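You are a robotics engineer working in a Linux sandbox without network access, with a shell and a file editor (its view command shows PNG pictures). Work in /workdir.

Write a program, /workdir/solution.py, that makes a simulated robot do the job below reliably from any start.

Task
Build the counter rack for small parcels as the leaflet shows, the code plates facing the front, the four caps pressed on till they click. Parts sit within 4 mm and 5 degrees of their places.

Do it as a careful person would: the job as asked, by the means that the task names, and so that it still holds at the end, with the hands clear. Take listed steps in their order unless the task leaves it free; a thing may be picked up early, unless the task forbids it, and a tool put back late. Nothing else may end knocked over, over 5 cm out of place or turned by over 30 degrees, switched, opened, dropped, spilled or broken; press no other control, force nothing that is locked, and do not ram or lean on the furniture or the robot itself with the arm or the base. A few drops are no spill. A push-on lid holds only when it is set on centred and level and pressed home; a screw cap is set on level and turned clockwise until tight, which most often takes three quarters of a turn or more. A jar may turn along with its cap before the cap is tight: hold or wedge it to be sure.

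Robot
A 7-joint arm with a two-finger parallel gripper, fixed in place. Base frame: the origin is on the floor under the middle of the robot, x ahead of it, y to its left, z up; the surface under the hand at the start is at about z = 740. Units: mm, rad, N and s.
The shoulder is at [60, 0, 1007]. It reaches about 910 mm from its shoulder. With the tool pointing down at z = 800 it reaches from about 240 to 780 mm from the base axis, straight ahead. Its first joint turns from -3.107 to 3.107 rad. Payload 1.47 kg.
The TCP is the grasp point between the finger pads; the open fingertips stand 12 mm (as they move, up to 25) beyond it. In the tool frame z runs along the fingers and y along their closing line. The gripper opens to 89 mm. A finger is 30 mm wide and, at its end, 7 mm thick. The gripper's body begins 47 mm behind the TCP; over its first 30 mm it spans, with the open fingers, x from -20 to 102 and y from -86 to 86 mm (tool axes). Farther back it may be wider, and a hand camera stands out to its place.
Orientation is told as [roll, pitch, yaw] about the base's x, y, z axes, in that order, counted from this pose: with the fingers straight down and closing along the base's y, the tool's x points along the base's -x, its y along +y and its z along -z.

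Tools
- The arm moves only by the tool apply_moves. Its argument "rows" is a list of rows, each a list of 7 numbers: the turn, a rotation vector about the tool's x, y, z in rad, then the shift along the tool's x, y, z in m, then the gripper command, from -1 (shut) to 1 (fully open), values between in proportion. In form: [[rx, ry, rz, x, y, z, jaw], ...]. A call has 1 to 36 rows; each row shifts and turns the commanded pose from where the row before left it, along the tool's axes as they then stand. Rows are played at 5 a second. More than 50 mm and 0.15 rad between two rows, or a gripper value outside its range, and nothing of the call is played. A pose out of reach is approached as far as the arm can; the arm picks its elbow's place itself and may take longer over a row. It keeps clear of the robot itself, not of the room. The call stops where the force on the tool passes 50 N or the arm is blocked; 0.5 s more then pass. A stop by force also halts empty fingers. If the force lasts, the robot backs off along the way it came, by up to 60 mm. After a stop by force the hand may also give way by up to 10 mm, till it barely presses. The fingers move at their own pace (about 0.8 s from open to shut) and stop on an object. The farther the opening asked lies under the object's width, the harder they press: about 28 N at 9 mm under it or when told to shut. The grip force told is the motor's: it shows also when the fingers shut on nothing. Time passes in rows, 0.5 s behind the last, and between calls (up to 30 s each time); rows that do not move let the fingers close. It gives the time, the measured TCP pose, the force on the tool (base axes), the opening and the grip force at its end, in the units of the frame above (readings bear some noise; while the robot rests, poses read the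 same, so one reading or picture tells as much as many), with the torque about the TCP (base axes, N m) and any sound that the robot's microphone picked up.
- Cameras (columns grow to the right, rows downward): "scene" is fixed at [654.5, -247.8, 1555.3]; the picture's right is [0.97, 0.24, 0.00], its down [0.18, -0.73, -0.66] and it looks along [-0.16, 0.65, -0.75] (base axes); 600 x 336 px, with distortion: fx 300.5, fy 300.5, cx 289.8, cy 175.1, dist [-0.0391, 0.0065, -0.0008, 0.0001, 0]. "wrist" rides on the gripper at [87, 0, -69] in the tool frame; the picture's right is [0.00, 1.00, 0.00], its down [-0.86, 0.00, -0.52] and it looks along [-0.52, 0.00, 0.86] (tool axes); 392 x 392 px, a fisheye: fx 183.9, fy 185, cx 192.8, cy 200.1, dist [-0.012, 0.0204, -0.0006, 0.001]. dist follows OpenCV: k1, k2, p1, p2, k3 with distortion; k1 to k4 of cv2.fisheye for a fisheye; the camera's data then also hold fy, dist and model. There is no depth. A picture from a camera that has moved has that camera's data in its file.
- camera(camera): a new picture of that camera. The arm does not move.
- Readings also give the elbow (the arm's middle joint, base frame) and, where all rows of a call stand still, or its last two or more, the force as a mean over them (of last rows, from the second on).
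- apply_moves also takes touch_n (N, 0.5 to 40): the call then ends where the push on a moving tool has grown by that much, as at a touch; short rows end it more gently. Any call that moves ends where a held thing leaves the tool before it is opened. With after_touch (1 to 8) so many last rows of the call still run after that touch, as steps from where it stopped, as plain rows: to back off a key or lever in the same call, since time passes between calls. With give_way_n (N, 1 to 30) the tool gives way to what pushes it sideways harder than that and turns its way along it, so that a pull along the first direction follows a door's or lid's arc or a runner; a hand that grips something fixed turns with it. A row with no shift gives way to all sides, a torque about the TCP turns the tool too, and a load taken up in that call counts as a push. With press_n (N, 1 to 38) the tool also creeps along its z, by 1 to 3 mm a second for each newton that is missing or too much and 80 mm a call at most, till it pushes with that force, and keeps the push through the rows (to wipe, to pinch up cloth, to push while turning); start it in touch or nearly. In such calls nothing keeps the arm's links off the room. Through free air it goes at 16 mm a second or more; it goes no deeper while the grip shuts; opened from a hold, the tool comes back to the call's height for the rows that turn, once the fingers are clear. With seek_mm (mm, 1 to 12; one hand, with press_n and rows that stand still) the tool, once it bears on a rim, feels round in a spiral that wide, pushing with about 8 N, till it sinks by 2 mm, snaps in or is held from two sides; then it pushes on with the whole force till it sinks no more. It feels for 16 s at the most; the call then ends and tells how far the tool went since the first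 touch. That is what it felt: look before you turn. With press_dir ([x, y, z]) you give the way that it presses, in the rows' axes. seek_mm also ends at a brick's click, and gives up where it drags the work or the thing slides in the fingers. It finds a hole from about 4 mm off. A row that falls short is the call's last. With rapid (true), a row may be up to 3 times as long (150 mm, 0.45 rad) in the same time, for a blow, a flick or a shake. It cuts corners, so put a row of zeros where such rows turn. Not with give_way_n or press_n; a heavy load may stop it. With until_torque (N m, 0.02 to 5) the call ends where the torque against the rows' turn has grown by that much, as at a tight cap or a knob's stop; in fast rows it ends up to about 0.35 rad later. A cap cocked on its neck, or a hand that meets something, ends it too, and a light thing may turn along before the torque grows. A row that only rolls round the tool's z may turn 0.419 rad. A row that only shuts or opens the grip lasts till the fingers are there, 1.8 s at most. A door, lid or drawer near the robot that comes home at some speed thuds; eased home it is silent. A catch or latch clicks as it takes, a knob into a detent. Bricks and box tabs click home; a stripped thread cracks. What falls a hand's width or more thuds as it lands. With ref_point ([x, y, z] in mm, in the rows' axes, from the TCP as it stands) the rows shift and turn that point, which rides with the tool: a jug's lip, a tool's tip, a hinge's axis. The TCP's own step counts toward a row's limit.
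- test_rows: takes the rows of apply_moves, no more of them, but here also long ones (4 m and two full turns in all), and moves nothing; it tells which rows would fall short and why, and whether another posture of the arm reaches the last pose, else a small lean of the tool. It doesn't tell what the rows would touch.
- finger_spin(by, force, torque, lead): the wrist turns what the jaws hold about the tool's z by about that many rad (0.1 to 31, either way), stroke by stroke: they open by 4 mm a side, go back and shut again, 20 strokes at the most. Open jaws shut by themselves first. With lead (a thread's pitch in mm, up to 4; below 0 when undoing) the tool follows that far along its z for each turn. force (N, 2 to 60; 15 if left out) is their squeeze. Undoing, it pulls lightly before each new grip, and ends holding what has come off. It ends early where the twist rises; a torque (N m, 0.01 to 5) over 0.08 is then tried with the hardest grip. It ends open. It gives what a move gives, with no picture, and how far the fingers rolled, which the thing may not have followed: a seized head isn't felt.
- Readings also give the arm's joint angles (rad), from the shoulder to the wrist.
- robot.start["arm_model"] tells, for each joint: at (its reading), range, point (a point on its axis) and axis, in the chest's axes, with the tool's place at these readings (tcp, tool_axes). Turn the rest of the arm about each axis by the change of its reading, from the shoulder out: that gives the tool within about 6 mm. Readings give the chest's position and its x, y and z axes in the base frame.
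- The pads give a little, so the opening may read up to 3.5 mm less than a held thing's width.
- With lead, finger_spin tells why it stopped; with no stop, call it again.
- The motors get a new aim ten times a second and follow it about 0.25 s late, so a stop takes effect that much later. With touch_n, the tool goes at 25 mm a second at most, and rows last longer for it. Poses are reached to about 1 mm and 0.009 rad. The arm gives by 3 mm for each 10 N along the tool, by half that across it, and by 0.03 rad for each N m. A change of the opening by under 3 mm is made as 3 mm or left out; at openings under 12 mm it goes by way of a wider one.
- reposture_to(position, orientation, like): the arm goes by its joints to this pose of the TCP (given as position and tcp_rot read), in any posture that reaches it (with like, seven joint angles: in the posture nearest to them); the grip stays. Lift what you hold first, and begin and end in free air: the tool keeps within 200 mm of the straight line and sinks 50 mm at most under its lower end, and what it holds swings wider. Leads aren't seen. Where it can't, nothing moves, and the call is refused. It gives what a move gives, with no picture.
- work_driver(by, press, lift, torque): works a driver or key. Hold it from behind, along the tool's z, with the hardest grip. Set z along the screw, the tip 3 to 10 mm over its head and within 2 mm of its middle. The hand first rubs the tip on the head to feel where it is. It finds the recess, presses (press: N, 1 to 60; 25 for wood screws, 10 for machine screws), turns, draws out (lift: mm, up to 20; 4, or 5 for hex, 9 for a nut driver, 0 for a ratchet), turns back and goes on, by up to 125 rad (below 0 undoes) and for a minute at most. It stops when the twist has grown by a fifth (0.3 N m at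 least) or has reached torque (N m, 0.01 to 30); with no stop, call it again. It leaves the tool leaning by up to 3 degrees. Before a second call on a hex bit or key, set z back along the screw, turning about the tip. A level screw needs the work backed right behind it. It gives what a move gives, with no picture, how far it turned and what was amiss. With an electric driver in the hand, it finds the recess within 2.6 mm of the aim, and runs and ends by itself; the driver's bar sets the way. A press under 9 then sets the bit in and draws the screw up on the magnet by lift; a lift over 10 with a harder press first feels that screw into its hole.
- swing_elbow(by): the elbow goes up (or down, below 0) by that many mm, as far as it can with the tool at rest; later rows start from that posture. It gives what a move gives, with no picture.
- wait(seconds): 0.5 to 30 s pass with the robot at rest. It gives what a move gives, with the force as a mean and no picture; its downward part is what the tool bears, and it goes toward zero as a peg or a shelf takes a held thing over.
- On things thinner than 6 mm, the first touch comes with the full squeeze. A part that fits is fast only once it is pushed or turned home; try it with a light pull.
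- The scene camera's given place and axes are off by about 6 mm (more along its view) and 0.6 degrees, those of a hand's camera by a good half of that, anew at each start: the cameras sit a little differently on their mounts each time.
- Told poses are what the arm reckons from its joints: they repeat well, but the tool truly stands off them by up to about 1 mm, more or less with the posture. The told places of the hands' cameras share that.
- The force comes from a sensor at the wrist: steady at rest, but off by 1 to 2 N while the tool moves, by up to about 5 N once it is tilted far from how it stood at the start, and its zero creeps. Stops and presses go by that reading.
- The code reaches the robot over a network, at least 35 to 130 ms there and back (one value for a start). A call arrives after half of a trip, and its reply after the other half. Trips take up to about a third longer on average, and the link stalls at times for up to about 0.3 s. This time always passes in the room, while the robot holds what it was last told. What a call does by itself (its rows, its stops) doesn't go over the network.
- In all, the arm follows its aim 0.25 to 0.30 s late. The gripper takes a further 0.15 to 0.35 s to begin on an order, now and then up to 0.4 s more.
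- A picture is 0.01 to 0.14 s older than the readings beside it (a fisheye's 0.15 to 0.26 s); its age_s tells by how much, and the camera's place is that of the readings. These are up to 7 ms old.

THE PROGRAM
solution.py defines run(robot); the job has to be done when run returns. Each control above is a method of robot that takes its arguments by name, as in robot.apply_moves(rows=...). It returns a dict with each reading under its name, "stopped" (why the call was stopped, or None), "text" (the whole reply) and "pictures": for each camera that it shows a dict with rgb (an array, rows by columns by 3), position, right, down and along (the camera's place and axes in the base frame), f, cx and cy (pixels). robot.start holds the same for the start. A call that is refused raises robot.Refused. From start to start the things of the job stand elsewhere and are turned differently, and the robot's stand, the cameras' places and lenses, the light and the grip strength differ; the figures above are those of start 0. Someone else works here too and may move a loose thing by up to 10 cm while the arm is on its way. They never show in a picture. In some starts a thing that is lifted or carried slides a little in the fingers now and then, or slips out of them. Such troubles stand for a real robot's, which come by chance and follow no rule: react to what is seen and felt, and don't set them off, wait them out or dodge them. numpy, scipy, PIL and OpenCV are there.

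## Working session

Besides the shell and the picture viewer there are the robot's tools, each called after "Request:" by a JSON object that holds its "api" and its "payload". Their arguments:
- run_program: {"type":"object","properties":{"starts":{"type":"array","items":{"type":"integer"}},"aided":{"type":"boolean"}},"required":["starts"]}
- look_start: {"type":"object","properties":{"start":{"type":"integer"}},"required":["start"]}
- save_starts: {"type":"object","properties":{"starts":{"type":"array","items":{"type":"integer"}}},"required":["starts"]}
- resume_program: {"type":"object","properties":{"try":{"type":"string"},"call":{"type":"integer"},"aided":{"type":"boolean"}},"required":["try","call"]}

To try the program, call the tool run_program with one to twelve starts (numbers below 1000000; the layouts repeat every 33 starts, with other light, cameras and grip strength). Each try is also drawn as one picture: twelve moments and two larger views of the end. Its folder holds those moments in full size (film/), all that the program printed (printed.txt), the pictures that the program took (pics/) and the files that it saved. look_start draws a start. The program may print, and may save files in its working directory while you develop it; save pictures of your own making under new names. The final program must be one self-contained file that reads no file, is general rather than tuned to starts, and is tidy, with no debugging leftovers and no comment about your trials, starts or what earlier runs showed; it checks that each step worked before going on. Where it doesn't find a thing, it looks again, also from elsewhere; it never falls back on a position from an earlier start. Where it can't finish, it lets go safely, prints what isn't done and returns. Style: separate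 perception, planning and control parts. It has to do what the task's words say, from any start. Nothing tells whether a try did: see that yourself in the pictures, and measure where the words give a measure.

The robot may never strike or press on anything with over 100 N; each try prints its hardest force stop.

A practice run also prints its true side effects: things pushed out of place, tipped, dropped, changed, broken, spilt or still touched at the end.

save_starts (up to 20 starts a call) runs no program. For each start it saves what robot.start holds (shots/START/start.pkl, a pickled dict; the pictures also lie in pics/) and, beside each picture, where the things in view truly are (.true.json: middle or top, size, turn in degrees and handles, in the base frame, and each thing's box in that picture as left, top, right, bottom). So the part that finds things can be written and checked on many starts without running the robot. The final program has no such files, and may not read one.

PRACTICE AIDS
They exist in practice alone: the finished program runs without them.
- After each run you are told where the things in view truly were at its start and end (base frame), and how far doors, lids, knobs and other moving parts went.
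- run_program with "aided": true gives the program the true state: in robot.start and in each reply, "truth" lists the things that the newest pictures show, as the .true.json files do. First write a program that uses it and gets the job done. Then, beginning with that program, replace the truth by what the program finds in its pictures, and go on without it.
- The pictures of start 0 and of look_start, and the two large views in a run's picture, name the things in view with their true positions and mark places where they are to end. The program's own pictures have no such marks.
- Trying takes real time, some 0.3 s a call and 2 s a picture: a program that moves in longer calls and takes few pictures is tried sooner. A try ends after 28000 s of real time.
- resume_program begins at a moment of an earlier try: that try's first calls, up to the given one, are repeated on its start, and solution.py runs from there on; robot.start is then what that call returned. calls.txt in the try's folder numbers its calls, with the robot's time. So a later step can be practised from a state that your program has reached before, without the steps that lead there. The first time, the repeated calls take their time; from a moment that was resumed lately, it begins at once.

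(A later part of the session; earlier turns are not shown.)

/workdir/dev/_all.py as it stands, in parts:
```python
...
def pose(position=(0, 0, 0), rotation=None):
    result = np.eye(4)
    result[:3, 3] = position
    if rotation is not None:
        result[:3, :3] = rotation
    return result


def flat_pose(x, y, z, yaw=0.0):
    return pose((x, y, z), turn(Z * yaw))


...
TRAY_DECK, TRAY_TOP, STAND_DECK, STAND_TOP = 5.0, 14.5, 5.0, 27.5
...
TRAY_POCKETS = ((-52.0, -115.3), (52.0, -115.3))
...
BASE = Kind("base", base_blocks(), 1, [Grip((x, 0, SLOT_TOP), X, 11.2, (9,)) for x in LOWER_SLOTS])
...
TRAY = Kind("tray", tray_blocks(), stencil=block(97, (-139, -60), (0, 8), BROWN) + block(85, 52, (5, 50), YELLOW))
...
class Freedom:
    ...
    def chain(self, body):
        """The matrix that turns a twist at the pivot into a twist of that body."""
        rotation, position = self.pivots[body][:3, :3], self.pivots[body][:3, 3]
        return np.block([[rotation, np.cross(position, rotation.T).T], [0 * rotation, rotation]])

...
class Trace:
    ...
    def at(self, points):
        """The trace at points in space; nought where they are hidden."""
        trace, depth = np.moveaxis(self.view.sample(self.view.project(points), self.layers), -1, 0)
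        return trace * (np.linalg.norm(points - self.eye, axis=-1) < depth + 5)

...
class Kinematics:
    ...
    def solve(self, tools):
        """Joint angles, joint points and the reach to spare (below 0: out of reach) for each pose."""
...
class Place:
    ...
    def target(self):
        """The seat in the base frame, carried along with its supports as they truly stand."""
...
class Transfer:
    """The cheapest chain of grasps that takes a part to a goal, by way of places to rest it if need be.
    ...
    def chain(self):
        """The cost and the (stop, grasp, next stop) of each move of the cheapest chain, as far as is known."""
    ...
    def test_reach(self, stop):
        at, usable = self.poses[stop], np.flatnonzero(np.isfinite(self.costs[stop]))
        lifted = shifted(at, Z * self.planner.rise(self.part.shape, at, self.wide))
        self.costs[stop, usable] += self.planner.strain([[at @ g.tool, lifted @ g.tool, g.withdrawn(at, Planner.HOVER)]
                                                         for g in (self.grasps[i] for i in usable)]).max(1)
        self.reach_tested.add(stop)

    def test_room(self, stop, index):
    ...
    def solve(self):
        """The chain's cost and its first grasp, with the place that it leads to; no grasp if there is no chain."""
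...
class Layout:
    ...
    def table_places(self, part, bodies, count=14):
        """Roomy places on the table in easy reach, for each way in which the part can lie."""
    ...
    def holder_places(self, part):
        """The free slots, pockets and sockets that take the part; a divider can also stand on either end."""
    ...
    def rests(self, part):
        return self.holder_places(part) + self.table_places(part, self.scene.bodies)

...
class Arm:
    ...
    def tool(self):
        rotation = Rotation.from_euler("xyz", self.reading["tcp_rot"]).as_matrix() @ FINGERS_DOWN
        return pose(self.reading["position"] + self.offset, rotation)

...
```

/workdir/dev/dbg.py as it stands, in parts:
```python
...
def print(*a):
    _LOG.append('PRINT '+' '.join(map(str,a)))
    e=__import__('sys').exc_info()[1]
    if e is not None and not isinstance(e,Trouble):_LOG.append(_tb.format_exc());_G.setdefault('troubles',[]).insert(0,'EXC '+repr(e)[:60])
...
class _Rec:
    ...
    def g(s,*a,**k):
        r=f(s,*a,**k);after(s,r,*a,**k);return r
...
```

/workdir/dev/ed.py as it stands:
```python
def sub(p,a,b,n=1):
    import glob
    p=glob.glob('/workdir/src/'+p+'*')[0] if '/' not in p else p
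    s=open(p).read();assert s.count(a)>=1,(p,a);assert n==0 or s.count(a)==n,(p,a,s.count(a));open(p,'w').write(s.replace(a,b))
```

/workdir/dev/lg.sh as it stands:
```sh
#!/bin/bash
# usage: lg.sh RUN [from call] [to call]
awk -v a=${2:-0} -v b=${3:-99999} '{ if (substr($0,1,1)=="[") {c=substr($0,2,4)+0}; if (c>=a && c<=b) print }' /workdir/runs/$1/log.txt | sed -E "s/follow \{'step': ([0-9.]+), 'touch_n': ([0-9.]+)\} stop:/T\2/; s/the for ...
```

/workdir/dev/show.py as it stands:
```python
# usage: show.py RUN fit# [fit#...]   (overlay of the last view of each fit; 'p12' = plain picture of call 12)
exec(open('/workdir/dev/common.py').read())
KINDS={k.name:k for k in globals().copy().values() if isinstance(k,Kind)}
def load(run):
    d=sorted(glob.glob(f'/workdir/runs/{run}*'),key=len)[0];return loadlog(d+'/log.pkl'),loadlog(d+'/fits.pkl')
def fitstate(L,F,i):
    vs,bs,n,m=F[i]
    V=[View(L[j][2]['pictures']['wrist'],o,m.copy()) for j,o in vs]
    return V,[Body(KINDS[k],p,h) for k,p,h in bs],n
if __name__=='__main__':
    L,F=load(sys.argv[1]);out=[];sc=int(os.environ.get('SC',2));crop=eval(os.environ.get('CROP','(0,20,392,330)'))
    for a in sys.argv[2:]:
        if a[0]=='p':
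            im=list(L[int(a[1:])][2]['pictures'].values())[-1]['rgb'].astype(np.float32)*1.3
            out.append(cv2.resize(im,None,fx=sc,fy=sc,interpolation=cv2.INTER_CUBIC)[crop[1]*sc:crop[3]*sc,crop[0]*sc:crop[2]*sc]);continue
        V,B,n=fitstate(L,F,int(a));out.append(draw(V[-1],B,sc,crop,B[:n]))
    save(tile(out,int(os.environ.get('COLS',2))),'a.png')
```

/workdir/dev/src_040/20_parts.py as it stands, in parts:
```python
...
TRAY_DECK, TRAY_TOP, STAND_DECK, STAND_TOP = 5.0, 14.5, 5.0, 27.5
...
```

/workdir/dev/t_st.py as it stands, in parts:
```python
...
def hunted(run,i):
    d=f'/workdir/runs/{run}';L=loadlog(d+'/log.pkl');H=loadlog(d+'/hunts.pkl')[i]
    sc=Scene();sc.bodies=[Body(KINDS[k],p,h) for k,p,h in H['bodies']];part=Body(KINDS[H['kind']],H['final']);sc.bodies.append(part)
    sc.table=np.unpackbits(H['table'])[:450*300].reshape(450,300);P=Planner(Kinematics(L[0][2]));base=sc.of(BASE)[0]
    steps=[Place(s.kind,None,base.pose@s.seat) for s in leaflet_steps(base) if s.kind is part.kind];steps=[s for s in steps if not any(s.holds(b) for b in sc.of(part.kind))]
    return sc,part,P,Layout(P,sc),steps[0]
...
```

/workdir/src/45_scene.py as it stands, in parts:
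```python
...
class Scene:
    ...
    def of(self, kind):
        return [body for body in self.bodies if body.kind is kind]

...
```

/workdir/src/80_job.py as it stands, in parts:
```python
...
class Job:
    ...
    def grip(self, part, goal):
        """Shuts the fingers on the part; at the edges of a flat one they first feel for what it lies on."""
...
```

```bash
cd /workdir; W=200 dev/lg.sh 041_start1 340 368 | cut -c1-170; cat src/60_planner.py
```

```text
[340 810] hunt#7 purple code plate r 57 1.49 [619. 198. 757.] up[ 0.7 0.7 -0. ]; 1.49 [619. 198. 756.] up[0.7 0.7 0. ]; 1.48 [619. 198. 756.] up[0.7 0.7 0. ]
[340 810] flips purple code plate [0.0, 0.25, 0.25] -> [3.76, 3.97, 0.25] 
[340 810] EXAMINED 1.49 [619. 198. 756.] up[-0.7 -0.7 -0. ]
[340 810] SURVEY base 506,419,761 -56/0; leaflet 684,614,873 -40/0; tray 692,229,747 -45/0; stand 377,643,754 135/0; green c 444,377,774 -56/0; wire ba 143,660,766 51/0; 
[343 835] fit#92 purple code plate 0.55 (-0.2 -1.5 0 | 0 0 1.2);
[343 835] flips purple code plate [3.76, 3.97, 0.25] -> [3.76, 3.97, 0.25] 
[343 835] GRASP purple code plate at [ 0. 1.9 24. ] out [0. 1. 0.] w 64 tilt -40 slant 41 depth 2.7 open 86 -> tray[675. 139. 745.] up[ 0. -0. 1.]
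[345 838] T5 None left (-0.4 0.1 0.2 | -0.2 0 0) F [-0.3 0. -0.6] w 85.6 
[346 841] T3 row 12(-1.6 -0.3 -1.7 | -0.1 0 -0.1) F [-1. 0.2 0.5] w 85.6 
[349 846] T10 None left (0.9 0 0.3 | 0 0 0) F [-0.2 0.1 -0.9] w 63.9 
[350 846] fit#93 held purple code plate slid -0.5 tell 0.66 (-0.4 0.1 -0.4 | 0 -0.1 0.1)
[350 846] TOOK purple code plate w 63.9 F [-0.2 0.1 -0.9] q [0.1 1.1]
[352 854] fit#94 tray 0.72 (0.1 -0.8 0.8 | 0 0 0);
[352 854] fit#95 held purple code plate slid -0.1 tell 0.63 (-0.1 0.1 -0.4 | 0 -0.2 0)
[354 858] T4 None left (-0.1 0.2 0.2 | 0 0 0.1) F [ 0. 0.1 -0.7] w 63.9 
[355 858] fit#96 tray 0.75 (0 -0.1 0.6 | 0 0 0);
[355 858] fit#97 held purple code plate slid -0.1 tell 0.60 (-0.2 0.1 -0.4 | 0 -0.3 0)
[356 860] T4 None left (0 -0.3 -0.4 | 0 -0.2 0.1) F [-0.1 0.1 -0.7] w 63.9 
[357 861] T3 row 6:he force on the tool left (6.3 0.5 -4.9 | -0.2 0.4 -0.1) F [-0.4 0.2 0.1] w 63.9 
[357 861] LOWER purple code plate True height 1.0 q [ 0.7 -0.2] 
[360 865] fit#98 purple code plate 0.75 (-0.6 -0.3 0 | -0.1 -0.1 -0.3);
[368 883] flips purple code plate [3.76, 3.97, 0.25] -> [4.18, 3.97, 0.21] FLIPPED
[368 883] TROUBLE the purple code plate cannot be gripped where it is
PRINT Looking again: the purple code plate cannot be gripped where it is.
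# ======================================================================================
# Planning: grasps and routes
# ======================================================================================


class Relief:
    """The height of the highest thing over each spot, with everything widened by a margin.

    What hangs above the ceiling is left out.
    """

    CELL = 2.0

    def __init__(self, bodies, margin, floor=TABLE_Z, ceiling=np.inf):
        self.top = np.full((MAP_SIZE[::-1] / self.CELL).astype(int), floor, np.float32)
        blocks = [corners for body in bodies if not body.held for corners in apply(body.pose, body.shape.corners)
                  if corners[:, 2].min() < ceiling]
        for corners in sorted(blocks, key=lambda corners: corners[:, 2].max()):
            cells = np.rint((corners[:, :2] - MAP_CORNER) / self.CELL).astype(np.int32)
            cv2.fillConvexPoly(self.top, cv2.convexHull(cells), max(floor, corners[:, 2].max()))
        size = 2 * int(margin / self.CELL) + 1
        self.top = cv2.dilate(self.top, cv2.getStructuringElement(cv2.MORPH_ELLIPSE, (size, size)))

    def heights(self, points):
        """How far each point is over the relief."""
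        return points[..., 2] - map_at(self.top, points)

    def clearance(self, tools, points=np.zeros((1, 3))):
        """The least height over the relief of points that ride on each of the tool poses."""
        tools = np.reshape(tools, (-1, 4, 4)).astype(np.float32)
        return float(self.heights((tools[:, :3, :3] @ points.T.astype(np.float32) + tools[:, :3, 3:]).swapaxes(1, 2)).min())

    def lifted(self, tool, points, room):
        """The tool pose raised, if need be, until the points have that much room under them."""
        return shifted(tool, Z * max(0.0, room - self.clearance(tool, points)))


class Grasp:
    """One way to hold a part: a grip, taken so deep, from one side, with the hand tilted along the pads."""

    PAD = np.stack(np.meshgrid(np.linspace(-15, 15, 31), [0], np.arange(0.0, -70, -1)), -1).reshape(-1, 3)

    def __init__(self, grip, depth, flip, tilt):
        self.grip, self.depth, self.tilt = grip, depth, tilt
        slant, frame = turn(Y * tilt) @ FINGERS_DOWN, grip.at @ flat_pose(0, 0, 0, flip)
        tip = 15 * abs(np.sin(tilt)) - depth
        pad = self.PAD @ slant.T + Z * tip
        bite = pad[pad[:, 2] <= 0].mean(0)
        self.pads = frame @ pose(Z * bite[2], slant)
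        self.tool = frame @ pose((-bite[0], 0, tip), slant) @ pose(-Z * fingertip_reach(grip.width))
        self.opening = self.release = self.place = self.symmetry = self.hold = None

    def between_pads(self, held):
        """A part's pose in the tool frame, centred and squared up as the flat pads leave it."""
        meant = inverse(self.tool) @ self.pads
        return nudged(meant, twist_between(meant, held @ self.pads) * [1, 0, 1, 0, 1, 0]) @ inverse(self.pads)

    def fouls(self, shape):
        """Whether the hand, behind its fingers, would meet the part."""
        skin = hand_shape(30).skin
        points = apply(self.tool, skin[skin[:, 2] < -35])
        return ((points > shape.low - 6) & (points < shape.high + 6)).all(1).any()

    def withdrawn(self, at, room):
        """The tool drawn back along its fingers from a part at that pose, till they are clear of its top."""
        return at @ self.tool @ pose(-Z * (self.depth + room) / np.cos(self.tilt))

    def widest_opening(self, at, relief):
        """How far the fingers can open round a part at that pose and still come and go; None: not at all."""
        way = [between(at @ self.tool, self.withdrawn(at, 25), share) for share in (0, 0.25, 0.5, 1)]
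        if relief.clearance(way[0], hand_shape(round(self.grip.width + 2)).skin) < 0.2:
            return None
        openings = (round(self.grip.width + room) for room in (22, 15, 9, 6))
        return next((opening for opening in openings if relief.clearance(way, hand_shape(opening).skin) > 0.2), None)


@functools.cache
def grasps_at(grip, shape):
    grasps = (Grasp(grip, depth, flip, tilt) for depth in grip.depths for flip in (0, np.pi)
              for tilt in np.radians(range(-60, 61, 10)))
    return [grasp for grasp in grasps if not grasp.fouls(shape)]


class Transfer:
    """The cheapest chain of grasps that takes a part to a goal, by way of places to rest it if need be.

    Each grasp has a cost at each pose of the part; reach and room are tested only where a chain counts on them.
    """

    STEEPEST, PER_MOVE, MOST_MOVES = np.radians(66), 3.0, 5

    def __init__(self, planner, part, grips, goal, rests, bodies):
        self.planner, self.part = planner, part
        others = [body for body in bodies if body is not part]
        self.bare, self.tight, self.wide = (Relief(others, margin) for margin in (0, 2, 8))
        self.grasps = [grasp for grip in grips for grasp in grasps_at(grip, part.shape)]
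        self.stops = [(None, None)] + [(place, symmetry) for place in (goal, *rests) for symmetry in part.kind.symmetries]
        self.poses = np.array([part.pose] + [place.target @ symmetry for place, symmetry in self.stops[1:]])
        self.goals = np.array([place is goal for place, _ in self.stops])
        self.own = np.array([abs(g.tilt) + (g.grip.depths[0] - g.depth) / 10 + (g.grip not in part.kind.grips)
                             + np.linalg.norm(g.grip.at[:2, 3]) / 30 for g in self.grasps]) + self.PER_MOVE
        tools = self.poses[:, None] @ np.array([grasp.tool for grasp in self.grasps])
        slant = np.arccos(np.clip(-tools[..., 2, 2], -1, 1))
        self.costs = np.where(slant < self.STEEPEST, slant + 4 * (slant - 0.8).clip(0), np.inf)
        self.costs += [[0.12 * gap(part.pose, at)[1]] for at in self.poses]
        by_an_end = [abs(grasp.grip.at[0, 3]) > 60 for grasp in self.grasps]
        self.costs[np.ix_([bool(place and place.supports) for place, _ in self.stops], by_an_end)] = np.inf
        for failed in planner.failures:
            self.costs[0] += [2.0 * (np.dot(gap(failed, tool), (1 / 15, 3)) < 1) for tool in tools[0]]
        self.reach_tested, self.openings = set(), {}

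    def chain(self):
        """The cost and the (stop, grasp, next stop) of each move of the cheapest chain, as far as is known."""
        left, choices = np.where(self.goals, 0.0, np.inf), []
        for _ in range(self.MOST_MOVES):
            onward = self.costs[1:] + left[1:, None]
            total = self.costs + self.own + onward.min(0)
            choices.append((total.argmin(1), 1 + onward.argmin(0)))
            left = np.where(self.goals, 0.0, total.min(1))
        stop, moves = 0, []
        for grasps, stops in reversed(choices):
            if np.isfinite(left[0]) and not self.goals[stop]:
                moves.append((stop, grasps[stop], stops[grasps[stop]]))
                stop = moves[-1][2]
        return left[0], moves

    def test_reach(self, stop):
        at, usable = self.poses[stop], np.flatnonzero(np.isfinite(self.costs[stop]))
        lifted = shifted(at, Z * self.planner.rise(self.part.shape, at, self.wide))
        self.costs[stop, usable] += self.planner.strain([[at @ g.tool, lifted @ g.tool, g.withdrawn(at, Planner.HOVER)]
                                                         for g in (self.grasps[i] for i in usable)]).max(1)
        self.reach_tested.add(stop)

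    def test_room(self, stop, index):
        grasp = self.grasps[index]
        opening, toll = grasp.widest_opening(self.poses[stop], self.tight), 0
        if not opening and stop == 0 and self.part.carrier is None:
            opening, toll = grasp.widest_opening(self.poses[stop], self.bare), 8
        tool = self.poses[stop] @ grasp.tool
        if grasp.grip.on_edges and self.bare.clearance(tool, hand_shape(round(grasp.grip.width)).skin) < 3:
            toll += 30 * abs(tool[2, 1])
        self.costs[stop, index] += toll + (22 + grasp.grip.width - opening) ** 2 / 200 if opening else np.inf
        self.openings[stop, index] = opening

    def solve(self):
        """The chain's cost and its first grasp, with the place that it leads to; no grasp if there is no chain."""
        while True:
            cost, moves = self.chain()
            uses = [(stop, index) for first, index, second in moves for stop in (first, second)]
            unreached = [stop for stop, _ in uses if stop not in self.reach_tested]
            untested = [use for use in uses if use not in self.openings]
            if unreached:
                self.test_reach(unreached[0])
            elif untested:
                self.test_room(*untested[0])
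            elif not moves:
                return np.inf, None
            else:
                grasp = copy.copy(self.grasps[moves[0][1]])
                grasp.opening, grasp.release = (self.openings[use] for use in uses[:2])
                grasp.place, grasp.symmetry = self.stops[moves[0][2]]
                return cost, grasp


class Planner:
    """Chooses grasps and routes that are within reach and keep clear of the scene."""

    HOVER = 45.0

    def __init__(self, kinematics):
        self.kinematics, self.failures = kinematics, []

    def strain(self, tools):
        """A cost for each pose that grows towards the arm's limits, and is infinite beyond them."""
        tools = np.asarray(tools)
        joints, _, spare = self.kinematics.solve(tools.reshape(-1, 4, 4))
        roll = np.abs(joints[:, 6])
        cost = (30 - spare).clip(0) / 20 + 0.1 * roll + 3 * (roll - 2.2).clip(0) + 6 * (0.4 - joints[:, 5]).clip(0, 0.7)
        return np.where((spare > 4) & (roll < 2.75), cost, np.inf).reshape(tools.shape[:-2])

    @staticmethod
    def rise(shape, at, relief):
        """How far over that pose a shape is clear of everything."""
        return max(14.0, 6 - relief.clearance(at, shape.skin))

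    def grasp(self, part, grips, goal, bodies, rests=()):
        """The cost and the first grasp of the cheapest way to the goal."""
        return Transfer(self, part, grips, goal, rests, bodies).solve()

    @staticmethod
    def fingertips_at(point, across, angles):
        """A cost and a tool pose for each way to have the shut fingertips at a point."""
        return [(abs(tilt), Grasp(Grip(point, turn(Z * angle) @ across, 0, ()), TOUCH, 0, tilt).tool)
                for angle in angles for tilt in np.radians((0, 20, -20, 40, -40, 55, -55))]

    def draws(self, part, shift):
        """Costs and tool poses with the fingertips on a part's top."""
        skin, along = apply(part.pose, part.shape.skin), unit(part.length * [1, 1, 0] + 1e-6)
        for station in np.array([0, 0.2, 0.38, -0.2, -0.38]) * np.sign(along @ shift + 1e-6):
            point = part.middle + part.length * station
            apart = np.linalg.norm((skin - point)[:, :2], axis=1)
            point[2] = skin[apart < apart.min() + 8, 2].max()
            for cost, tool in self.fingertips_at(point, along, np.arange(8) * np.pi / 4):
                yield cost + 2 * abs(station - 0.1) + 1, tool, True

    def pushes(self, part, shift):
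        """Costs and tool poses with the fingertips just behind a part, and lower than its top."""
        skin, way, own = apply(part.pose, part.shape.skin), unit(shift), Relief([part], 2)
        aside = (skin - part.middle) @ np.cross(Z, way)
        for share, depth in itertools.product((0, 0.5, -0.5), (9, 5)):
            strip = skin[np.abs(aside - share * aside.max()) < 5]
            rear = strip[strip @ way < (strip @ way).min(initial=np.inf) + 4]
            if len(rear) and rear[:, 2].max() - depth > TABLE_Z + 2:
                point = np.r_[rear[:, :2].mean(0), rear[:, 2].max() - depth]
                for cost, tool in self.fingertips_at(point, way, np.arange(4) * QUARTER):
                    behind = (shifted(tool, -way * distance) for distance in range(4, 40, 4))
                    tool = next((at for at in behind if own.clearance([at, at @ pose(-Z * 15)], hand_shape(0).skin) > 0), None)
                    if tool is not None:
                        yield cost + abs(share) + 2 / depth, tool, False

    def fingertip(self, part, shift, relief, may_push):
        """A tool pose from which the shut fingertips have room to shift a part, and whether they are on its top; or None."""
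        options = [*self.draws(part, shift), *(self.pushes(part, shift) if may_push else ())]
        ways = [[shifted(tool, step) for step in np.linspace(0, shift, 8)] + [tool @ pose(-Z * self.HOVER)]
                for _, tool, _ in options]
        costs = [option[0] for option in options] + self.strain([way[:1] + way[-2:] for way in ways]).max(1)
        return next((options[i][1:] for i in costs.argsort()
                     if np.isfinite(costs[i]) and relief.clearance(ways[i], hand_shape(0).skin) > 0.2), None)

    def redirect(self, grasp, rests, bodies):
        """Makes a grasp lead to the handiest of the places; returns whether it can reach any."""
        relief, stops = Relief(bodies, 2), [(place, symmetry) for place in rests for symmetry in place.kind.symmetries]
        for place, symmetry in sorted(stops, key=lambda stop: round((stop[0].target @ stop[1] @ grasp.tool)[2, 2], 1)):
            at = place.target @ symmetry
            opening = grasp.widest_opening(at, relief)
            if opening and np.isfinite(self.strain([at @ grasp.tool, grasp.withdrawn(at, self.HOVER)])).all():
                grasp.place, grasp.symmetry, grasp.release = place, symmetry, opening
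                return True
        return False

    def state(self, tool):
        """Bearing, radius and height about the shoulder; the hand's yaw from that bearing, its pitch and roll."""
        bearing = self.kinematics.bearing(tool)
        yaw, pitch, roll = Rotation.from_matrix(tool[:3, :3] @ FINGERS_DOWN).as_euler("ZYX")
        radius = np.linalg.norm((tool[:3, 3] - self.kinematics.shoulder)[:2])
        return np.array([bearing, radius, tool[2, 3], (yaw - bearing) % (2 * np.pi), pitch, roll])

    def tools(self, states):
        bearing, radius, height, yaw, pitch, roll = np.atleast_2d(states).T
        tools = np.tile(np.eye(4), (len(bearing), 1, 1))
        tools[:, :3, :3] = Rotation.from_euler("ZYX", np.c_[yaw + bearing, pitch, roll]).as_matrix() @ FINGERS_DOWN
        tools[:, :3, 3] = np.c_[radius * np.cos(bearing), radius * np.sin(bearing), height]
        tools[:, :2, 3] += self.kinematics.shoulder[:2]
        return tools

    @staticmethod
    def length(a, b):
        """The way between two states in mm, a turn counting as the way made in the same time."""
        step = b - a
        shift = np.linalg.norm([step[0] * max(a[1], b[1]), step[1], step[2]])
        return max(shift, 300 * np.linalg.norm([step[0] + step[3], step[4], step[5]]))

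    def leg(self, a, b, step):
        return self.tools(np.linspace(a, b, int(self.length(a, b) / step) + 2))

    def passable(self, a, b, relief, points, room, start):
        """Whether a leg is clear, and in reach once away from the start; a plumb leg is as clear as its lower end."""
        plumb = np.allclose(np.delete(a, 2), np.delete(b, 2))
        if not plumb and relief.clearance(self.leg(a, b, 16), points) < room:
            return False
        tools = self.leg(a, b, 60)
        joints, links, spare = self.kinematics.solve(tools)
        forearm = np.linspace(links[:, 3], links[:, 4], 6).reshape(-1, 3)
        allowed = (spare > 2) & (np.abs(joints[:, 6]) < 2.95) | (np.abs(tools - start).max((1, 2)) < 1)
        return allowed.all() and relief.clearance(np.eye(4), forearm) > 60

    def climb(self, tool, relief, points):
        """Tool poses that lead out of a tight spot: up as far as the arm reaches, and inward to reach higher."""
        state, tools = self.state(tool), [tool]
        while state[2] < 1090 and state[1] > 300:
            up, inward = state + [0, 0, 12, 0, 0, 0], state - [0, 8, 0, 0, 0, 0]
            state = up if self.kinematics.solve(self.tools(up))[2][0] > 3 else inward
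            if state is inward and relief.clearance(self.tools(inward), points) < 2:
                break
            tools.append(self.tools(state)[0])
        return tools

    def route(self, start, goal, bodies, points, inland=None):
        """Legs of tool poses from start to goal for a hand made of these points, or None.

        With `inland`, which tells how far points are from the table's edge, the route keeps away from that edge.
        """
        legs = self.short_route(start, goal, bodies, points, inland)
        if legs is not None or self.kinematics.solve([goal])[2][0] < 2:
            return legs
        up, down = (self.climb(end, Relief(bodies, 4), points) for end in (start, goal))
        legs = self.short_route(up[-1], down[-1], bodies, points, inland)
        return None if legs is None else [up, *legs, down[::-1]]

    def short_route(self, start, goal, bodies, points, inland):
        """Up from the start, across, and down to the goal, with as wide a margin as can be; or None."""
        ends = self.state(start), self.state(goal)
        vias = [[np.r_[end[0], end[1] - inward, height, end[3:]] for inward in (0, 50, 110, 180, 260)
                 for height in [end[2], end[2] + 15] + [h for h in range(860, 1160, 35) if h > end[2] + 20]
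                 if inward == 0 or end[1] - inward > 300] for end in ends]
        costs = [np.array([self.length(end, via) for via in own]) + (3 * (220 - inland(self.tools(own)[:, :3, 3])).clip(0)
                 if inland else 0) for end, own in zip(ends, vias)]
        options = [(costs[0][i] + self.length(vias[0][i], vias[1][j]) + costs[1][j] + toll, margin, i, j)
                   for margin, toll in ((24, 0), (12, 350), (4, 1200)) for i, j in np.ndindex(len(vias[0]), len(vias[1]))]

        @functools.cache
        def relief(margin):
            return Relief(bodies, margin, TABLE_Z + 2.2 * margin)

        @functools.cache
        def usable(margin, side, index):
            via = vias[side][index]
            return (relief(margin).clearance(self.tools(via), points) >= 0.6 * margin
                    and self.passable(ends[side], via, relief(margin), points, 0.6 * margin, start))

        for _, margin, i, j in sorted(options):
            if (usable(margin, 0, i) and usable(margin, 1, j)
                    and self.passable(vias[0][i], vias[1][j], relief(margin), points, 0.6 * margin, start)):
                corners = [ends[0], vias[0][i], vias[1][j], ends[1]]
                return [list(self.leg(a, b, 16 + margin)[1:]) for a, b in itertools.pairwise(corners)
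                        if self.length(a, b) > 0.1]
        return None
```

```bash
cd /workdir; sed -n '/^class Grip/,$p' src/20_parts.py | head -215
```

```text
class Grip:
    """A place for the fingers: a point on the part's surface, with z out of it and y along the closing line."""

    def __init__(self, point, across, width, depths, out=Z, on_edges=False):
        self.at = pose(point, np.c_[np.cross(across, out), across, out])
        self.width, self.depths, self.on_edges = width, depths, on_edges


def card_handles(along, length, height, thickness):
    """Grips for a flat part that has tumbled: by its faces from any edge, and by its edges from either face."""
    normal, grips = np.cross(Z, along), []
    for side in (-1, 1):
        face = normal * side * thickness / 2
        grips += [Grip(along * station + Z * height * (side > 0), normal, thickness, (20, 9), Z * side)
                  for station in np.linspace(-1, 1, 3) * (length / 2 - 18)]
        grips += [Grip(face + along * station + Z * height / 2, Z, height, (thickness - 1.2,), normal * side, True)
                  for station in np.linspace(-1, 1, 7) * (length / 2 - 8)]
        for level in (height / 2, height - 12):
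            grips.append(Grip(along * side * length / 2 + Z * level, normal, thickness, (20, 9), along * side))
            if length < MAX_OPENING - 15:
                grips.append(Grip(face + Z * level, along, length, (thickness - 1.2,), normal * side, True))
    return grips


def sleeve_handles(levels, depth):
    """Grips on a sleeve's shoulder, closing along the part, by which it can be rolled over."""
    return [Grip((x, side * 11.9, level), X, 23.8, (depth,), Y * side)
            for x in (-POST_X, POST_X) for side in (-1, 1) for level in levels]


class Kind:
    """A kind of thing: its shape, the turns that leave it the same, and how it can be gripped and laid down.

    `grips` suit it as it comes and `handles` serve where they do not; `lies` are turns in which it stays on a table;
    `flips` are the turns after which it takes up much the same room: none, foot up, end for end, and both.
    """

    def __init__(self, name, blocks, turns=1, grips=(), handles=(), lies=(0 * X,), stencil=None, piece=6.0, holes=()):
        self.name, self.shape, self.grips, self.handles = name, Shape(blocks, piece, holes), list(grips), list(handles)
        self.symmetries = [flat_pose(0, 0, 0, 2 * np.pi * k / turns) for k in range(turns)]
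        self.lies = [turn(vector) for vector in lies]
        centre = pose(Z * self.shape.middle)
        self.flips = [centre @ pose(rotation=turn(axis * np.pi)) @ inverse(centre)
                      for axis in (0 * X, X, Z, Y)[:4 if turns == 1 else 2]]
        self.stencil = stencil or [b for b in blocks if b[1] == blocks[0][1]]

    def lying(self, rotation):
        """The pose in which it rests on the table, so turned, with its middle over the origin."""
        lowest = ((self.shape.corners - self.shape.middle) @ rotation[2]).min()
        return pose(Z * (TABLE_Z - lowest), rotation) @ pose(-self.shape.middle)


def beam_kind(name, blocks):
    handles = [Grip((x, side * 5.9, BEAM_HEIGHT / 2), Z, BEAM_HEIGHT, (13,), Y * side)
               for x in (0, -50, 50, -90, 90) for side in (-1, 1)]
    handles += [Grip((x, 0, 0), Y, 11.8, (11,), -Z) for x in (-55, 55, -90, 90)]
    handles += [Grip((x, 0, BEAM_HEIGHT), Y, 11.8, (8.5,)) for x in (-55, 55, -90, 90)]
    return Kind(name, blocks, 1, [Grip((x, 0, BEAM_HEIGHT), Y, 11.8, (8.5,)) for x in (0, -25, 25)],
                handles + sleeve_handles((3, BEAM_HEIGHT - 3), 5.2), np.outer(range(4), X * QUARTER))


def plate_kind(name, colour):
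    return Kind(name, plate_blocks(colour), 1, [Grip((0, 0, 36), Y, 3.9, (22, 16, 9))], card_handles(X, 64, 36, 3.9),
                (X * QUARTER, -X * QUARTER))


BASE = Kind("base", base_blocks(), 1, [Grip((x, 0, SLOT_TOP), X, 11.2, (9,)) for x in LOWER_SLOTS])
FRONT_BEAM, REAR_BEAM = beam_kind("front beam", front_beam_blocks()), beam_kind("rear beam", beam_blocks(WHITE))
GREEN_PLATE, PURPLE_PLATE = plate_kind("green code plate", GREEN), plate_kind("purple code plate", PURPLE)
PANEL = Kind("shelf panel", panel_blocks(), 2, [Grip((x, 0, PANEL_HEIGHT), X, 11.4, (9,)) for x in UPPER_SLOTS])
POST = Kind("post", post_blocks(), 4, [Grip(Z * POST_LENGTH, across, 16, (48, 34)) for across in (X, Y)],
            [Grip(side * 8 + Z * z, np.cross(Z, side), 16, (14,), side) for side in SIDES for z in (20, 45, 125, 155)]
            + [Grip(0 * Z, across, 16, (34,), -Z) for across in (X, Y)], [X * QUARTER],
            holes=[(side * 8 + Z * z, side) for side in SIDES for z in range(26, 159, 12)])
WIRE_BACK = Kind("wire back", wire_back_blocks(), 2, [Grip((x, 0, 52), Y, 8, (19,)) for x in (0, -15, 15)],
                 [Grip((x, 0, 33.5), Y, 23.8, (22,)) for x in (-POST_X, POST_X)] + sleeve_handles((25,), 9)
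                 + [Grip((x, side * 4, 27.5), Z, 49, (11,), Y * side) for x in (0, -60, 60) for side in (-1, 1)],
                 (0 * X, X * QUARTER))
DIVIDER = Kind("divider", divider_blocks(), 2,
               [Grip((0, y, 46), X, 3.1, (31, 22)) for y in (0, -20, 20)], card_handles(Y, 100, 46, 3.1), [Y * QUARTER])
CAP = Kind("cap", cap_blocks(), 4, [Grip(Z * CAP_HEIGHT, across, 23, (11.5,)) for across in (X, Y)],
           [Grip(side * 11.5 + Z * CAP_HEIGHT / 2, across, width, (15,), side)
            for side in SIDES for across, width in ((np.cross(Z, side), 23), (Z, CAP_HEIGHT))]
           + [Grip(side * offset + Z * CAP_HEIGHT * (end > 0), np.cross(Z, side), 23, (12.5,), Z * end)
              for side in SIDES for offset, end in ((0, -1), (11.5, -1), (11.5, 1))], np.outer(range(3), X * QUARTER),
           piece=4.0)
CAP_TOP = [Grip(Z * CAP_HEIGHT, across, 0, (TOUCH,)) for across in (X, Y)]

TRAY = Kind("tray", tray_blocks(), stencil=block(97, (-139, -60), (0, 8), BROWN) + block(85, 52, (5, 50), YELLOW))
STAND = Kind("stand", stand_blocks(), 2, stencil=block(46, 48, (0, STAND_TOP), BROWN))
TRESTLE = Kind("trestle", block((-75.5, -64.5), 45, (0, 14.8), BROWN) + block((64.5, 75.5), 45, (0, 14.8), BROWN)
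               + block(64.5, 8, (0, 4), BROWN), 2)
LEAFLET = Kind("leaflet", leaflet_blocks(), piece=12.0,
               stencil=block(208, (0, 30), (0, 1), CREAM) + block(240, (-30, 0), (0, 1), TABLE)
               + block((215, 240), 30, (0, 1), TABLE) + block((-240, -215), 30, (0, 1), TABLE))
HOLDERS = (BASE, LEAFLET, TRAY, STAND)
KIT = {PANEL: 1, FRONT_BEAM: 1, REAR_BEAM: 1, WIRE_BACK: 1, POST: 4, DIVIDER: 5, GREEN_PLATE: 1, PURPLE_PLATE: 1, CAP: 4}
CONTENTS = {TRAY: [(DIVIDER, flat_pose(x, 0, TRAY_DECK)) for x in TRAY_SLOTS],
            STAND: [(POST, flat_pose(x, y, STAND_DECK)) for x, y in STAND_SOCKETS]}


def fingertip_reach(opening):
    """How far the fingertips stand beyond the TCP."""
    return np.interp(opening, (0, 30, 44, 67, MAX_OPENING), (25, 25, 24, 19.8, 12.5))


@functools.cache
def hand_shape(opening):
    """Fingers, links, body, camera and wrist in the tool frame."""
    tip, inner = fingertip_reach(opening), opening / 2
    blocks = (block(21, 52, (-77, -47), WHITE) + block(38, 54, (-150, -77), WHITE)
              + block(50, 50, (-290, -150), WHITE) + block((-58, -38), 30, (-135, -77), DARK)
              + block((72, 104), 22, (-105, -49), DARK) + block((38, 72), 10, (-135, -85), DARK))
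    for side in (-1, 1):
        for near, far, thickness in ((0, 20, 7), (20, 36, 10), (36, 43, 13), (43, 56, 19)):
            blocks += block(15, (side * inner, side * (inner + thickness)), (tip - far, tip - near), DARK)
        blocks += block(18, (side * inner, side * (inner + 34)), (-47, min(tip - 56, -44)), DARK)
        blocks += block(18, (side * 52, side * max(inner + 42, 66)), (-100, -47), DARK)
    return Shape(blocks, piece=8.0)


class Body:
    """A thing at a pose: in the base frame or, while it is held, in the tool frame.

    `leads` tell, for each flip of its kind, how much the evidence so far favours this pose over the flipped one.
    """

    def __init__(self, kind, at, held=False, shape=None, carrier=None):
        self.kind, self.shape, self.pose, self.held, self.carrier = kind, shape or kind.shape, at, held, carrier
        self.leads = np.array([0, np.inf, np.inf, np.inf])[:len(kind.flips) if kind else 1]

    @property
    def middle(self):
        return apply(self.pose, self.shape.middle)

    @property
    def length(self):
        """The vector from one end to the other."""
        size = self.shape.high - self.shape.low
        return self.pose[:3, size.argmax()] * size.max()
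```

```bash
cd /workdir; grep -n "def plate_blocks" -A12 src/20_parts.py; grep -n "def right_way_round" -A22 src/42_hunt.py; SC=5 CROP="(146,150,246,240)" COLS=4 python dev/show.py 041_start1 p362 p364 p366 p368
```

```text
80:def plate_blocks(colour):
81-    """A code plate, with its label on the -y face."""
82-    return bevelled(32, 1.95, 36, colour, (1.8, 0)) + block(26.5, (-2.0, -1.95), (14, 32), WHITE)
83-
84-
85-def divider_blocks():
86-    return (block(1.5, 50, (0, 1.5), YELLOW, foot_inset=(0, 1.5)) + block(1.5, 50, (1.5, 42), YELLOW)
87-            + block(1.5, 50, (42, 46), YELLOW, top_inset=(0, 4)))
88-
89-
90-def cap_blocks():
91-    return (tube(0, 0, (8.3, 8.3), 3.2, (0, CAP_DEPTH), DARK) + block(11.5, 11.5, (CAP_DEPTH, 13.3), DARK)
92-            + block(11.5, 11.5, (13.3, CAP_HEIGHT), DARK, top_inset=(1.2, 1.2)))
152:    def right_way_round(self, found, last):
153-        """The merit and the part, flipped as suits the pictures and the pose that it last had.
154-
155-        A short fall seldom turns a part over, and no fall is likely to turn a long one end for end.
156-        """
157-        kind, size = self.kind, self.shape.high - self.shape.low
158-        part = max((self.judge(found.pose @ flip, 0.8) for flip in kind.flips), key=lambda entry: entry[0])[1]
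159-        steadiness = Z * (0.1 + np.exp(-abs(last.middle[2] - part.middle[2]) / 40))
160-        steadiness[size.argmax()] += size.max() / 500 * (last.kind is kind)
161-        kept = np.array([max((part.pose @ flip @ symmetry * last.pose)[:3, :3].sum(0) @ steadiness
162-                             for symmetry in kind.symmetries) for flip in kind.flips])
163-        part.pose = part.pose @ kind.flips[kept.argmax()]
164-        part.leads = np.minimum(kept.max() - kept[np.arange(len(kept)) ^ kept.argmax()], last.leads[:len(kept)])
165-        weigh_flips(nearest_views(self.views, part, 4), self.bodies, part)
166-        merit, fitted = self.judge(part.pose, 0.8)
167-        part.pose = fitted.pose
168-        return merit, part
169-
```

View /workdir/dev/a.png

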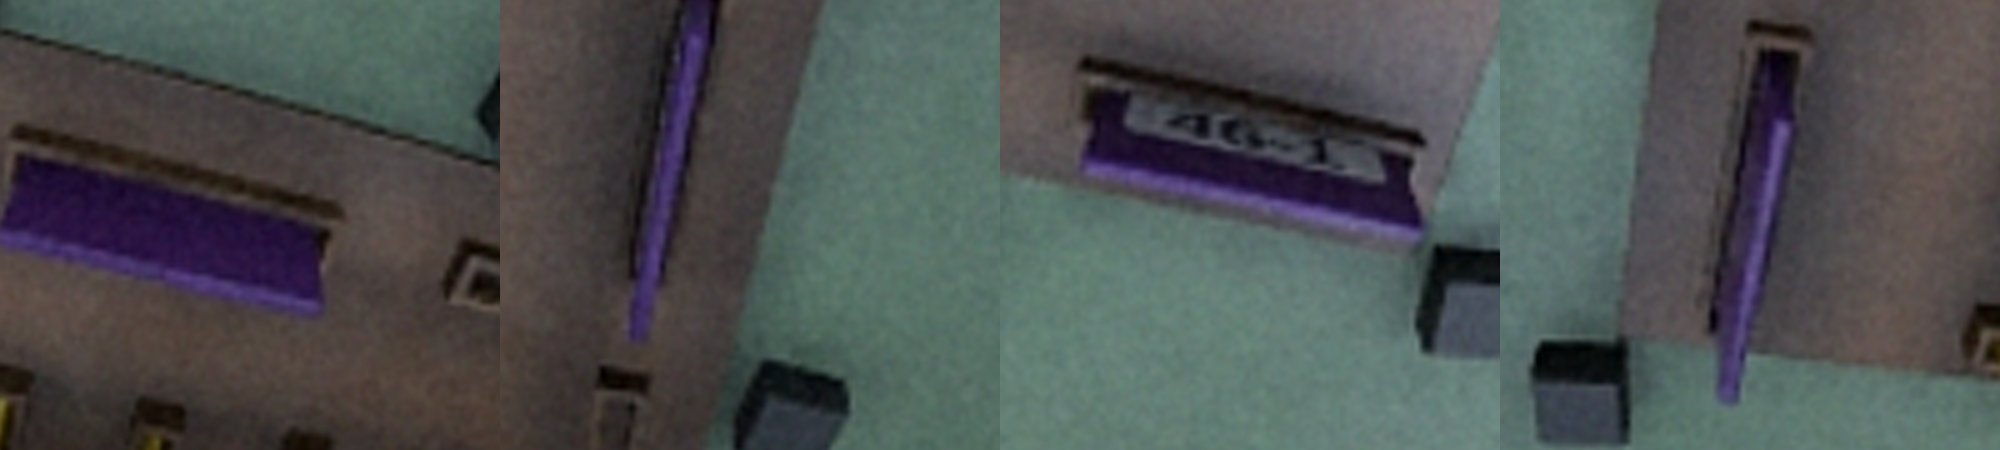

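```bash
cd /workdir; cat dev/t_st.py; cat dev/common.py | head -30
```

```text
exec(open('/workdir/dev/show.py').read().split("if __name__")[0])
def hunted(run,i):
    d=f'/workdir/runs/{run}';L=loadlog(d+'/log.pkl');H=loadlog(d+'/hunts.pkl')[i]
    sc=Scene();sc.bodies=[Body(KINDS[k],p,h) for k,p,h in H['bodies']];part=Body(KINDS[H['kind']],H['final']);sc.bodies.append(part)
    sc.table=np.unpackbits(H['table'])[:450*300].reshape(450,300);P=Planner(Kinematics(L[0][2]));base=sc.of(BASE)[0]
    steps=[Place(s.kind,None,base.pose@s.seat) for s in leaflet_steps(base) if s.kind is part.kind];steps=[s for s in steps if not any(s.holds(b) for b in sc.of(part.kind))]
    return sc,part,P,Layout(P,sc),steps[0]
if __name__=='__main__':
  for a in sys.argv[1:]:
    r,i=a.split(':');sc,part,P,lay,step=hunted(r,int(i));t=time.time()
    c=lay.next_grasp(part,step,True)[0];t1=time.time();s=lay.stroke(part,step)
    print(a,part.kind.name,part.middle.round(),'len',unit(part.length).round(1),'now %.1f'%c,'%.0fs %.0fs'%(t1-t,time.time()-t1),s and (s[0].round(),'drag' if s[2] else 'push',(s[1][:3,3]+s[1][:3,2]*25).round(),s[1][:3,2].round(1)))
    if s:
        part.pose=shifted(part.pose,s[0]);print('   then',lay.next_grasp(part,step,True)[0])
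import sys,pickle,glob,json,os,time
sys.path.insert(0,'/workdir')
src=''.join(open(f).read() for f in sorted(glob.glob('/workdir/src/*.py')))
exec(compile(src,'/workdir/dev/_all.py','exec'));open('/workdir/dev/_all.py','w').write(src)
np.set_printoptions(precision=2,suppress=True,linewidth=170)
def loadlog(p): return pickle.load(open(p,'rb'))
def save(img,name,scale=1):
    img=np.clip(img,0,255).astype(np.uint8)
    if scale!=1: img=cv2.resize(img,None,fx=scale,fy=scale,interpolation=cv2.INTER_CUBIC)
    cv2.imwrite('/workdir/dev/'+name,img[...,::-1] if img.ndim==3 else img)
def tile(imgs,cols):
    h=max(i.shape[0] for i in imgs);w=max(i.shape[1] for i in imgs)
    rows=-(-len(imgs)//cols);out=np.zeros((rows*h,cols*w,3),np.float32)
    for k,i in enumerate(imgs):
        if i.ndim==2:i=np.repeat(i[...,None],3,2)
        out[k//cols*h:k//cols*h+i.shape[0],k%cols*w:k%cols*w+i.shape[1]]=i
    return out
def survey_views(n):
    L=loadlog(f'/workdir/runs/009_start{n}/log.pkl');m=np.zeros(6)
    return [View(l[2]['pictures']['wrist'],89,m) for l in L if l[0]=='camera' and l[1]['camera']=='wrist'],L
SURV=(1,3,6,11,12,13,19,22,25,27,28,30)
def truth_of(L):
    T={}
    for l in L:
        for t in l[2].get('truth') or []:
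            T[(t['name'],tuple(np.round(np.array(t['centre'])/3)))]=t
    return list(T.values())
def from_truth(T):
    B=[]
    for t in T:
```

```bash
cd /workdir; python - <<'E'
import sys
sys.path.insert(0,'/workdir/dev')
from ed import sub
sub('20','for level in (height / 2, height - 12):','for level in (12, height / 2, height - 12):')
E
cat > dev/t_c.py <<'E'
exec(open('/workdir/dev/t_st.py').read().split("if __name__=='__main__':\n  for a")[0])
sc,part,P,lay,step=hunted('041_start1',7);tray=sc.of(TRAY)[0]
def show(part):
    t=time.time();T=Transfer(P,part,part.kind.grips+part.kind.handles,step,lay.rests(part),sc.bodies);c,g=T.solve()
    print('cost %.1f'%c,'%.1fs'%(time.time()-t),[(T.grasps[i].grip.at[:3,3].round().tolist(),round(np.degrees(T.grasps[i].tilt)),T.poses[b][2,:3].round(1).tolist()) for a,i,b in T.chain()[1]])
for x,y in TRAY_POCKETS:
  for f in (1,3):
    part.pose=tray.pose@flat_pose(x,y,TRAY_DECK)@part.kind.flips[f];part.carrier=tray;show(part)
base=sc.of(BASE)[0]
part.pose=step.target@part.kind.flips[3];part.carrier=None;show(part)
part.pose=step.target@part.kind.flips[1];part.carrier=None;show(part)
E
python dev/t_c.py
```

```text
cost 30.2 2.5s [([0.0, 2.0, 12.0], 50, [0.0, 1.0, 0.0]), ([0.0, 2.0, 18.0], 0, [0.0, 1.0, 0.0]), ([0.0, 2.0, 24.0], 50, [0.0, -0.0, 1.0]), ([0.0, 0.0, 36.0], 0, [-0.0, -0.0, 1.0])]
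cost inf 1.7s []
cost inf 2.1s []
cost inf 1.7s []
cost 16.6 1.7s [([0.0, -2.0, 12.0], 30, [0.0, -1.0, 0.0]), ([0.0, -2.0, 24.0], 30, [-0.0, -0.0, 1.0])]
cost 22.9 2.3s [([0.0, 2.0, 12.0], 30, [0.0, 1.0, 0.0]), ([0.0, 2.0, 24.0], 50, [0.0, -0.0, 1.0]), ([0.0, 0.0, 36.0], 0, [-0.0, -0.0, 1.0])]
```

```bash
cd /workdir; cat > dev/t_c.py <<'E'
exec(open('/workdir/dev/t_st.py').read().split("if __name__=='__main__':\n  for a")[0])
sc,part,P,lay,step=hunted('041_start1',7);tray=sc.of(TRAY)[0]
x,y=TRAY_POCKETS[1]
for yaw in (0,np.pi):
  part.pose=tray.pose@flat_pose(x,y,TRAY_DECK,yaw)@part.kind.flips[3];part.carrier=tray
  print(part.middle,part.pose[:3,1])
  T=Transfer(P,part,part.kind.grips+part.kind.handles,step,lay.rests(part),sc.bodies)
  T.test_reach(0)
  idx=[i for i,g in enumerate(T.grasps) if g.grip.on_edges and g.grip.width>50 and np.isfinite(T.costs[0,i])]
  print('reach',[(T.grasps[i].grip.at[1:3,3].round().tolist(),round(np.degrees(T.grasps[i].tilt))) for i in idx if T.grasps[i].grip.at[2,3]==12])
  for i in idx:T.test_room(0,i)
  print('room',[(T.grasps[i].grip.at[1:3,3].round().tolist(),round(np.degrees(T.grasps[i].tilt))) for i in idx if np.isfinite(T.costs[0,i])])
  print(T.solve()[0])
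print(TRAY_POCKETS,TRAY_TOP,TRAY_DECK)
E
python dev/t_c.py;  grep -n "def tray_blocks" -A9 src/20_parts.py
```

```text
[675.13 139.21 763.17] [0.71 0.71 0.  ]
reach [([-2.0, 12.0], 30), ([-2.0, 12.0], 40), ([-2.0, 12.0], 50), ([-2.0, 12.0], 60), ([-2.0, 12.0], -60), ([-2.0, 12.0], -50), ([-2.0, 12.0], -40), ([-2.0, 12.0], -30)]
room [([-2.0, 12.0], 60), ([-2.0, 12.0], -60), ([-2.0, 12.0], -50), ([-2.0, 12.0], -40), ([-2.0, 18.0], 60), ([-2.0, 18.0], -60)]
inf
[675.16 139.24 763.17] [-0.71 -0.71 -0.  ]
reach [([2.0, 12.0], -60), ([2.0, 12.0], -50), ([2.0, 12.0], -40), ([2.0, 12.0], -30), ([2.0, 12.0], 30), ([2.0, 12.0], 40), ([2.0, 12.0], 50), ([2.0, 12.0], 60)]
room [([2.0, 12.0], -60), ([2.0, 12.0], -50), ([2.0, 12.0], -40), ([2.0, 12.0], 60), ([2.0, 18.0], -60), ([2.0, 18.0], 60)]
inf
((-52.0, -115.3), (52.0, -115.3)) 14.5 5.0
95:def tray_blocks():
96-    blocks = block(97.6, (-139.5, 60), (0, TRAY_DECK), BROWN)
97-    for x in TRAY_SLOTS:
98-        blocks += tube(x, 0, (3.6, 53.5), 2.2, (TRAY_DECK, TRAY_TOP), BROWN)
99-    for x, y in TRAY_POCKETS:
100-        blocks += tube(x, y, (35, 4.2), 2.2, (TRAY_DECK, TRAY_TOP), BROWN)
101-    return blocks
102-
103-
104-def stand_blocks():
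```

```bash
cd /workdir; cat > dev/t_c.py <<'E'
exec(open('/workdir/dev/t_st.py').read().split("if __name__=='__main__':\n  for a")[0])
sc,part,P,lay,step=hunted('041_start1',7);tray=sc.of(TRAY)[0]
x,y=TRAY_POCKETS[1]
part.pose=tray.pose@flat_pose(x,y,TRAY_DECK,np.pi)@part.kind.flips[3];part.carrier=tray
T=Transfer(P,part,part.kind.grips+part.kind.handles,step,lay.rests(part),sc.bodies)
for s in range(len(T.stops)):
  if T.poses[s][2,1]<-0.5:continue
  T.test_reach(s)
  idx=[i for i,g in enumerate(T.grasps) if g.grip.on_edges and g.grip.width>50 and np.isfinite(T.costs[s,i]) and g.grip.at[1,3]>0 and abs(g.tilt)>0.6 and g.grip.at[2,3]!=18]
  for i in idx:T.test_room(s,i)
  print(s,T.poses[s][:3,3].round(),' '.join(f"{T.grasps[i].grip.at[2,3]:.0f}{'ab'[int(T.grasps[i].tool[0,1]>0)]}{round(np.degrees(T.grasps[i].tilt))}" for i in idx if np.isfinite(T.costs[s,i])))
E
python dev/t_c.py
```

```text
0 [675. 139. 781.] 12b-60 12b-50 12b-40 12a60
1 [444. 377. 843.] 
2 [602. 213. 745.] 
3 [602. 213. 745.] 24b50 24b60 24a-60 24a-50 24a-40
4 [675. 139. 745.] 
5 [675. 139. 745.] 24b60 24a-60 24a-50 24a-40
6 [377. 277. 742.] 
7 [403. 303. 742.] 
8 [354. 321. 742.] 12a40 24a40
9 [386. 339. 742.] 12b40 24b40
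10 [294. 401. 742.] 12a40 24a40 24a50
11 [326. 419. 742.] 12b40 12b50 24b40
12 [313. 365. 742.] 12a40 12a50 24a40 24a50
13 [347. 375. 742.] 12b40 12b50 24b40 24b50
14 [321. 354. 742.] 24a40
15 [339. 386. 742.] 12b40
16 [414. 241. 742.] 
17 [446. 259. 742.] 
18 [285. 393. 742.] 12a40 24a40
19 [295. 427. 742.] 12b40 24b40
```

```bash
cd /workdir; cat > dev/t_c.py <<'E'
exec(open('/workdir/dev/t_st.py').read().split("if __name__=='__main__':\n  for a")[0])
sc,part,P,lay,step=hunted('041_start1',7);tray=sc.of(TRAY)[0]
def show(part,n):
    t=time.time();R=lay.holder_places(part)+lay.table_places(part,sc.bodies,n);t1=time.time();T=Transfer(P,part,part.kind.grips+part.kind.handles,step,R,sc.bodies);c,g=T.solve()
    print(n,len(R),'cost %.1f'%c,'%.1fs %.1fs'%(t1-t,time.time()-t1),[(T.grasps[i].grip.at[2,3].round().tolist(),round(np.degrees(T.grasps[i].tilt)),T.poses[b][:2,3].round().tolist()) for a,i,b in T.chain()[1]])
for x,y in TRAY_POCKETS:
  for f in (1,3):
    part.pose=tray.pose@flat_pose(x,y,TRAY_DECK)@part.kind.flips[f];part.carrier=tray
    for n in (30,60):show(part,n)
E
python dev/t_c.py
```

```text
30 64 cost 24.5 0.3s 3.7s [(12.0, 50, [283.0, 417.0]), (24.0, 50, [602.0, 213.0]), (36.0, 0, [444.0, 377.0])]
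60 124 cost 24.5 1.3s 6.7s [(12.0, 50, [283.0, 417.0]), (24.0, 50, [602.0, 213.0]), (36.0, 0, [444.0, 377.0])]
30 64 cost 17.5 0.3s 2.7s [(12.0, 50, [277.0, 423.0]), (24.0, 30, [444.0, 377.0])]
60 124 cost 17.5 1.4s 5.3s [(12.0, 50, [277.0, 423.0]), (24.0, 30, [444.0, 377.0])]
30 64 cost 25.6 0.3s 3.5s [(12.0, 60, [319.0, 374.0]), (24.0, 50, [602.0, 213.0]), (36.0, 0, [444.0, 377.0])]
60 124 cost 25.6 1.3s 6.7s [(12.0, 60, [319.0, 374.0]), (24.0, 50, [602.0, 213.0]), (36.0, 0, [444.0, 377.0])]
30 64 cost 18.2 0.3s 2.8s [(12.0, 60, [321.0, 386.0]), (24.0, 30, [444.0, 377.0])]
60 124 cost 18.0 1.2s 5.3s [(12.0, 60, [575.0, 73.0]), (24.0, 30, [444.0, 377.0])]
```

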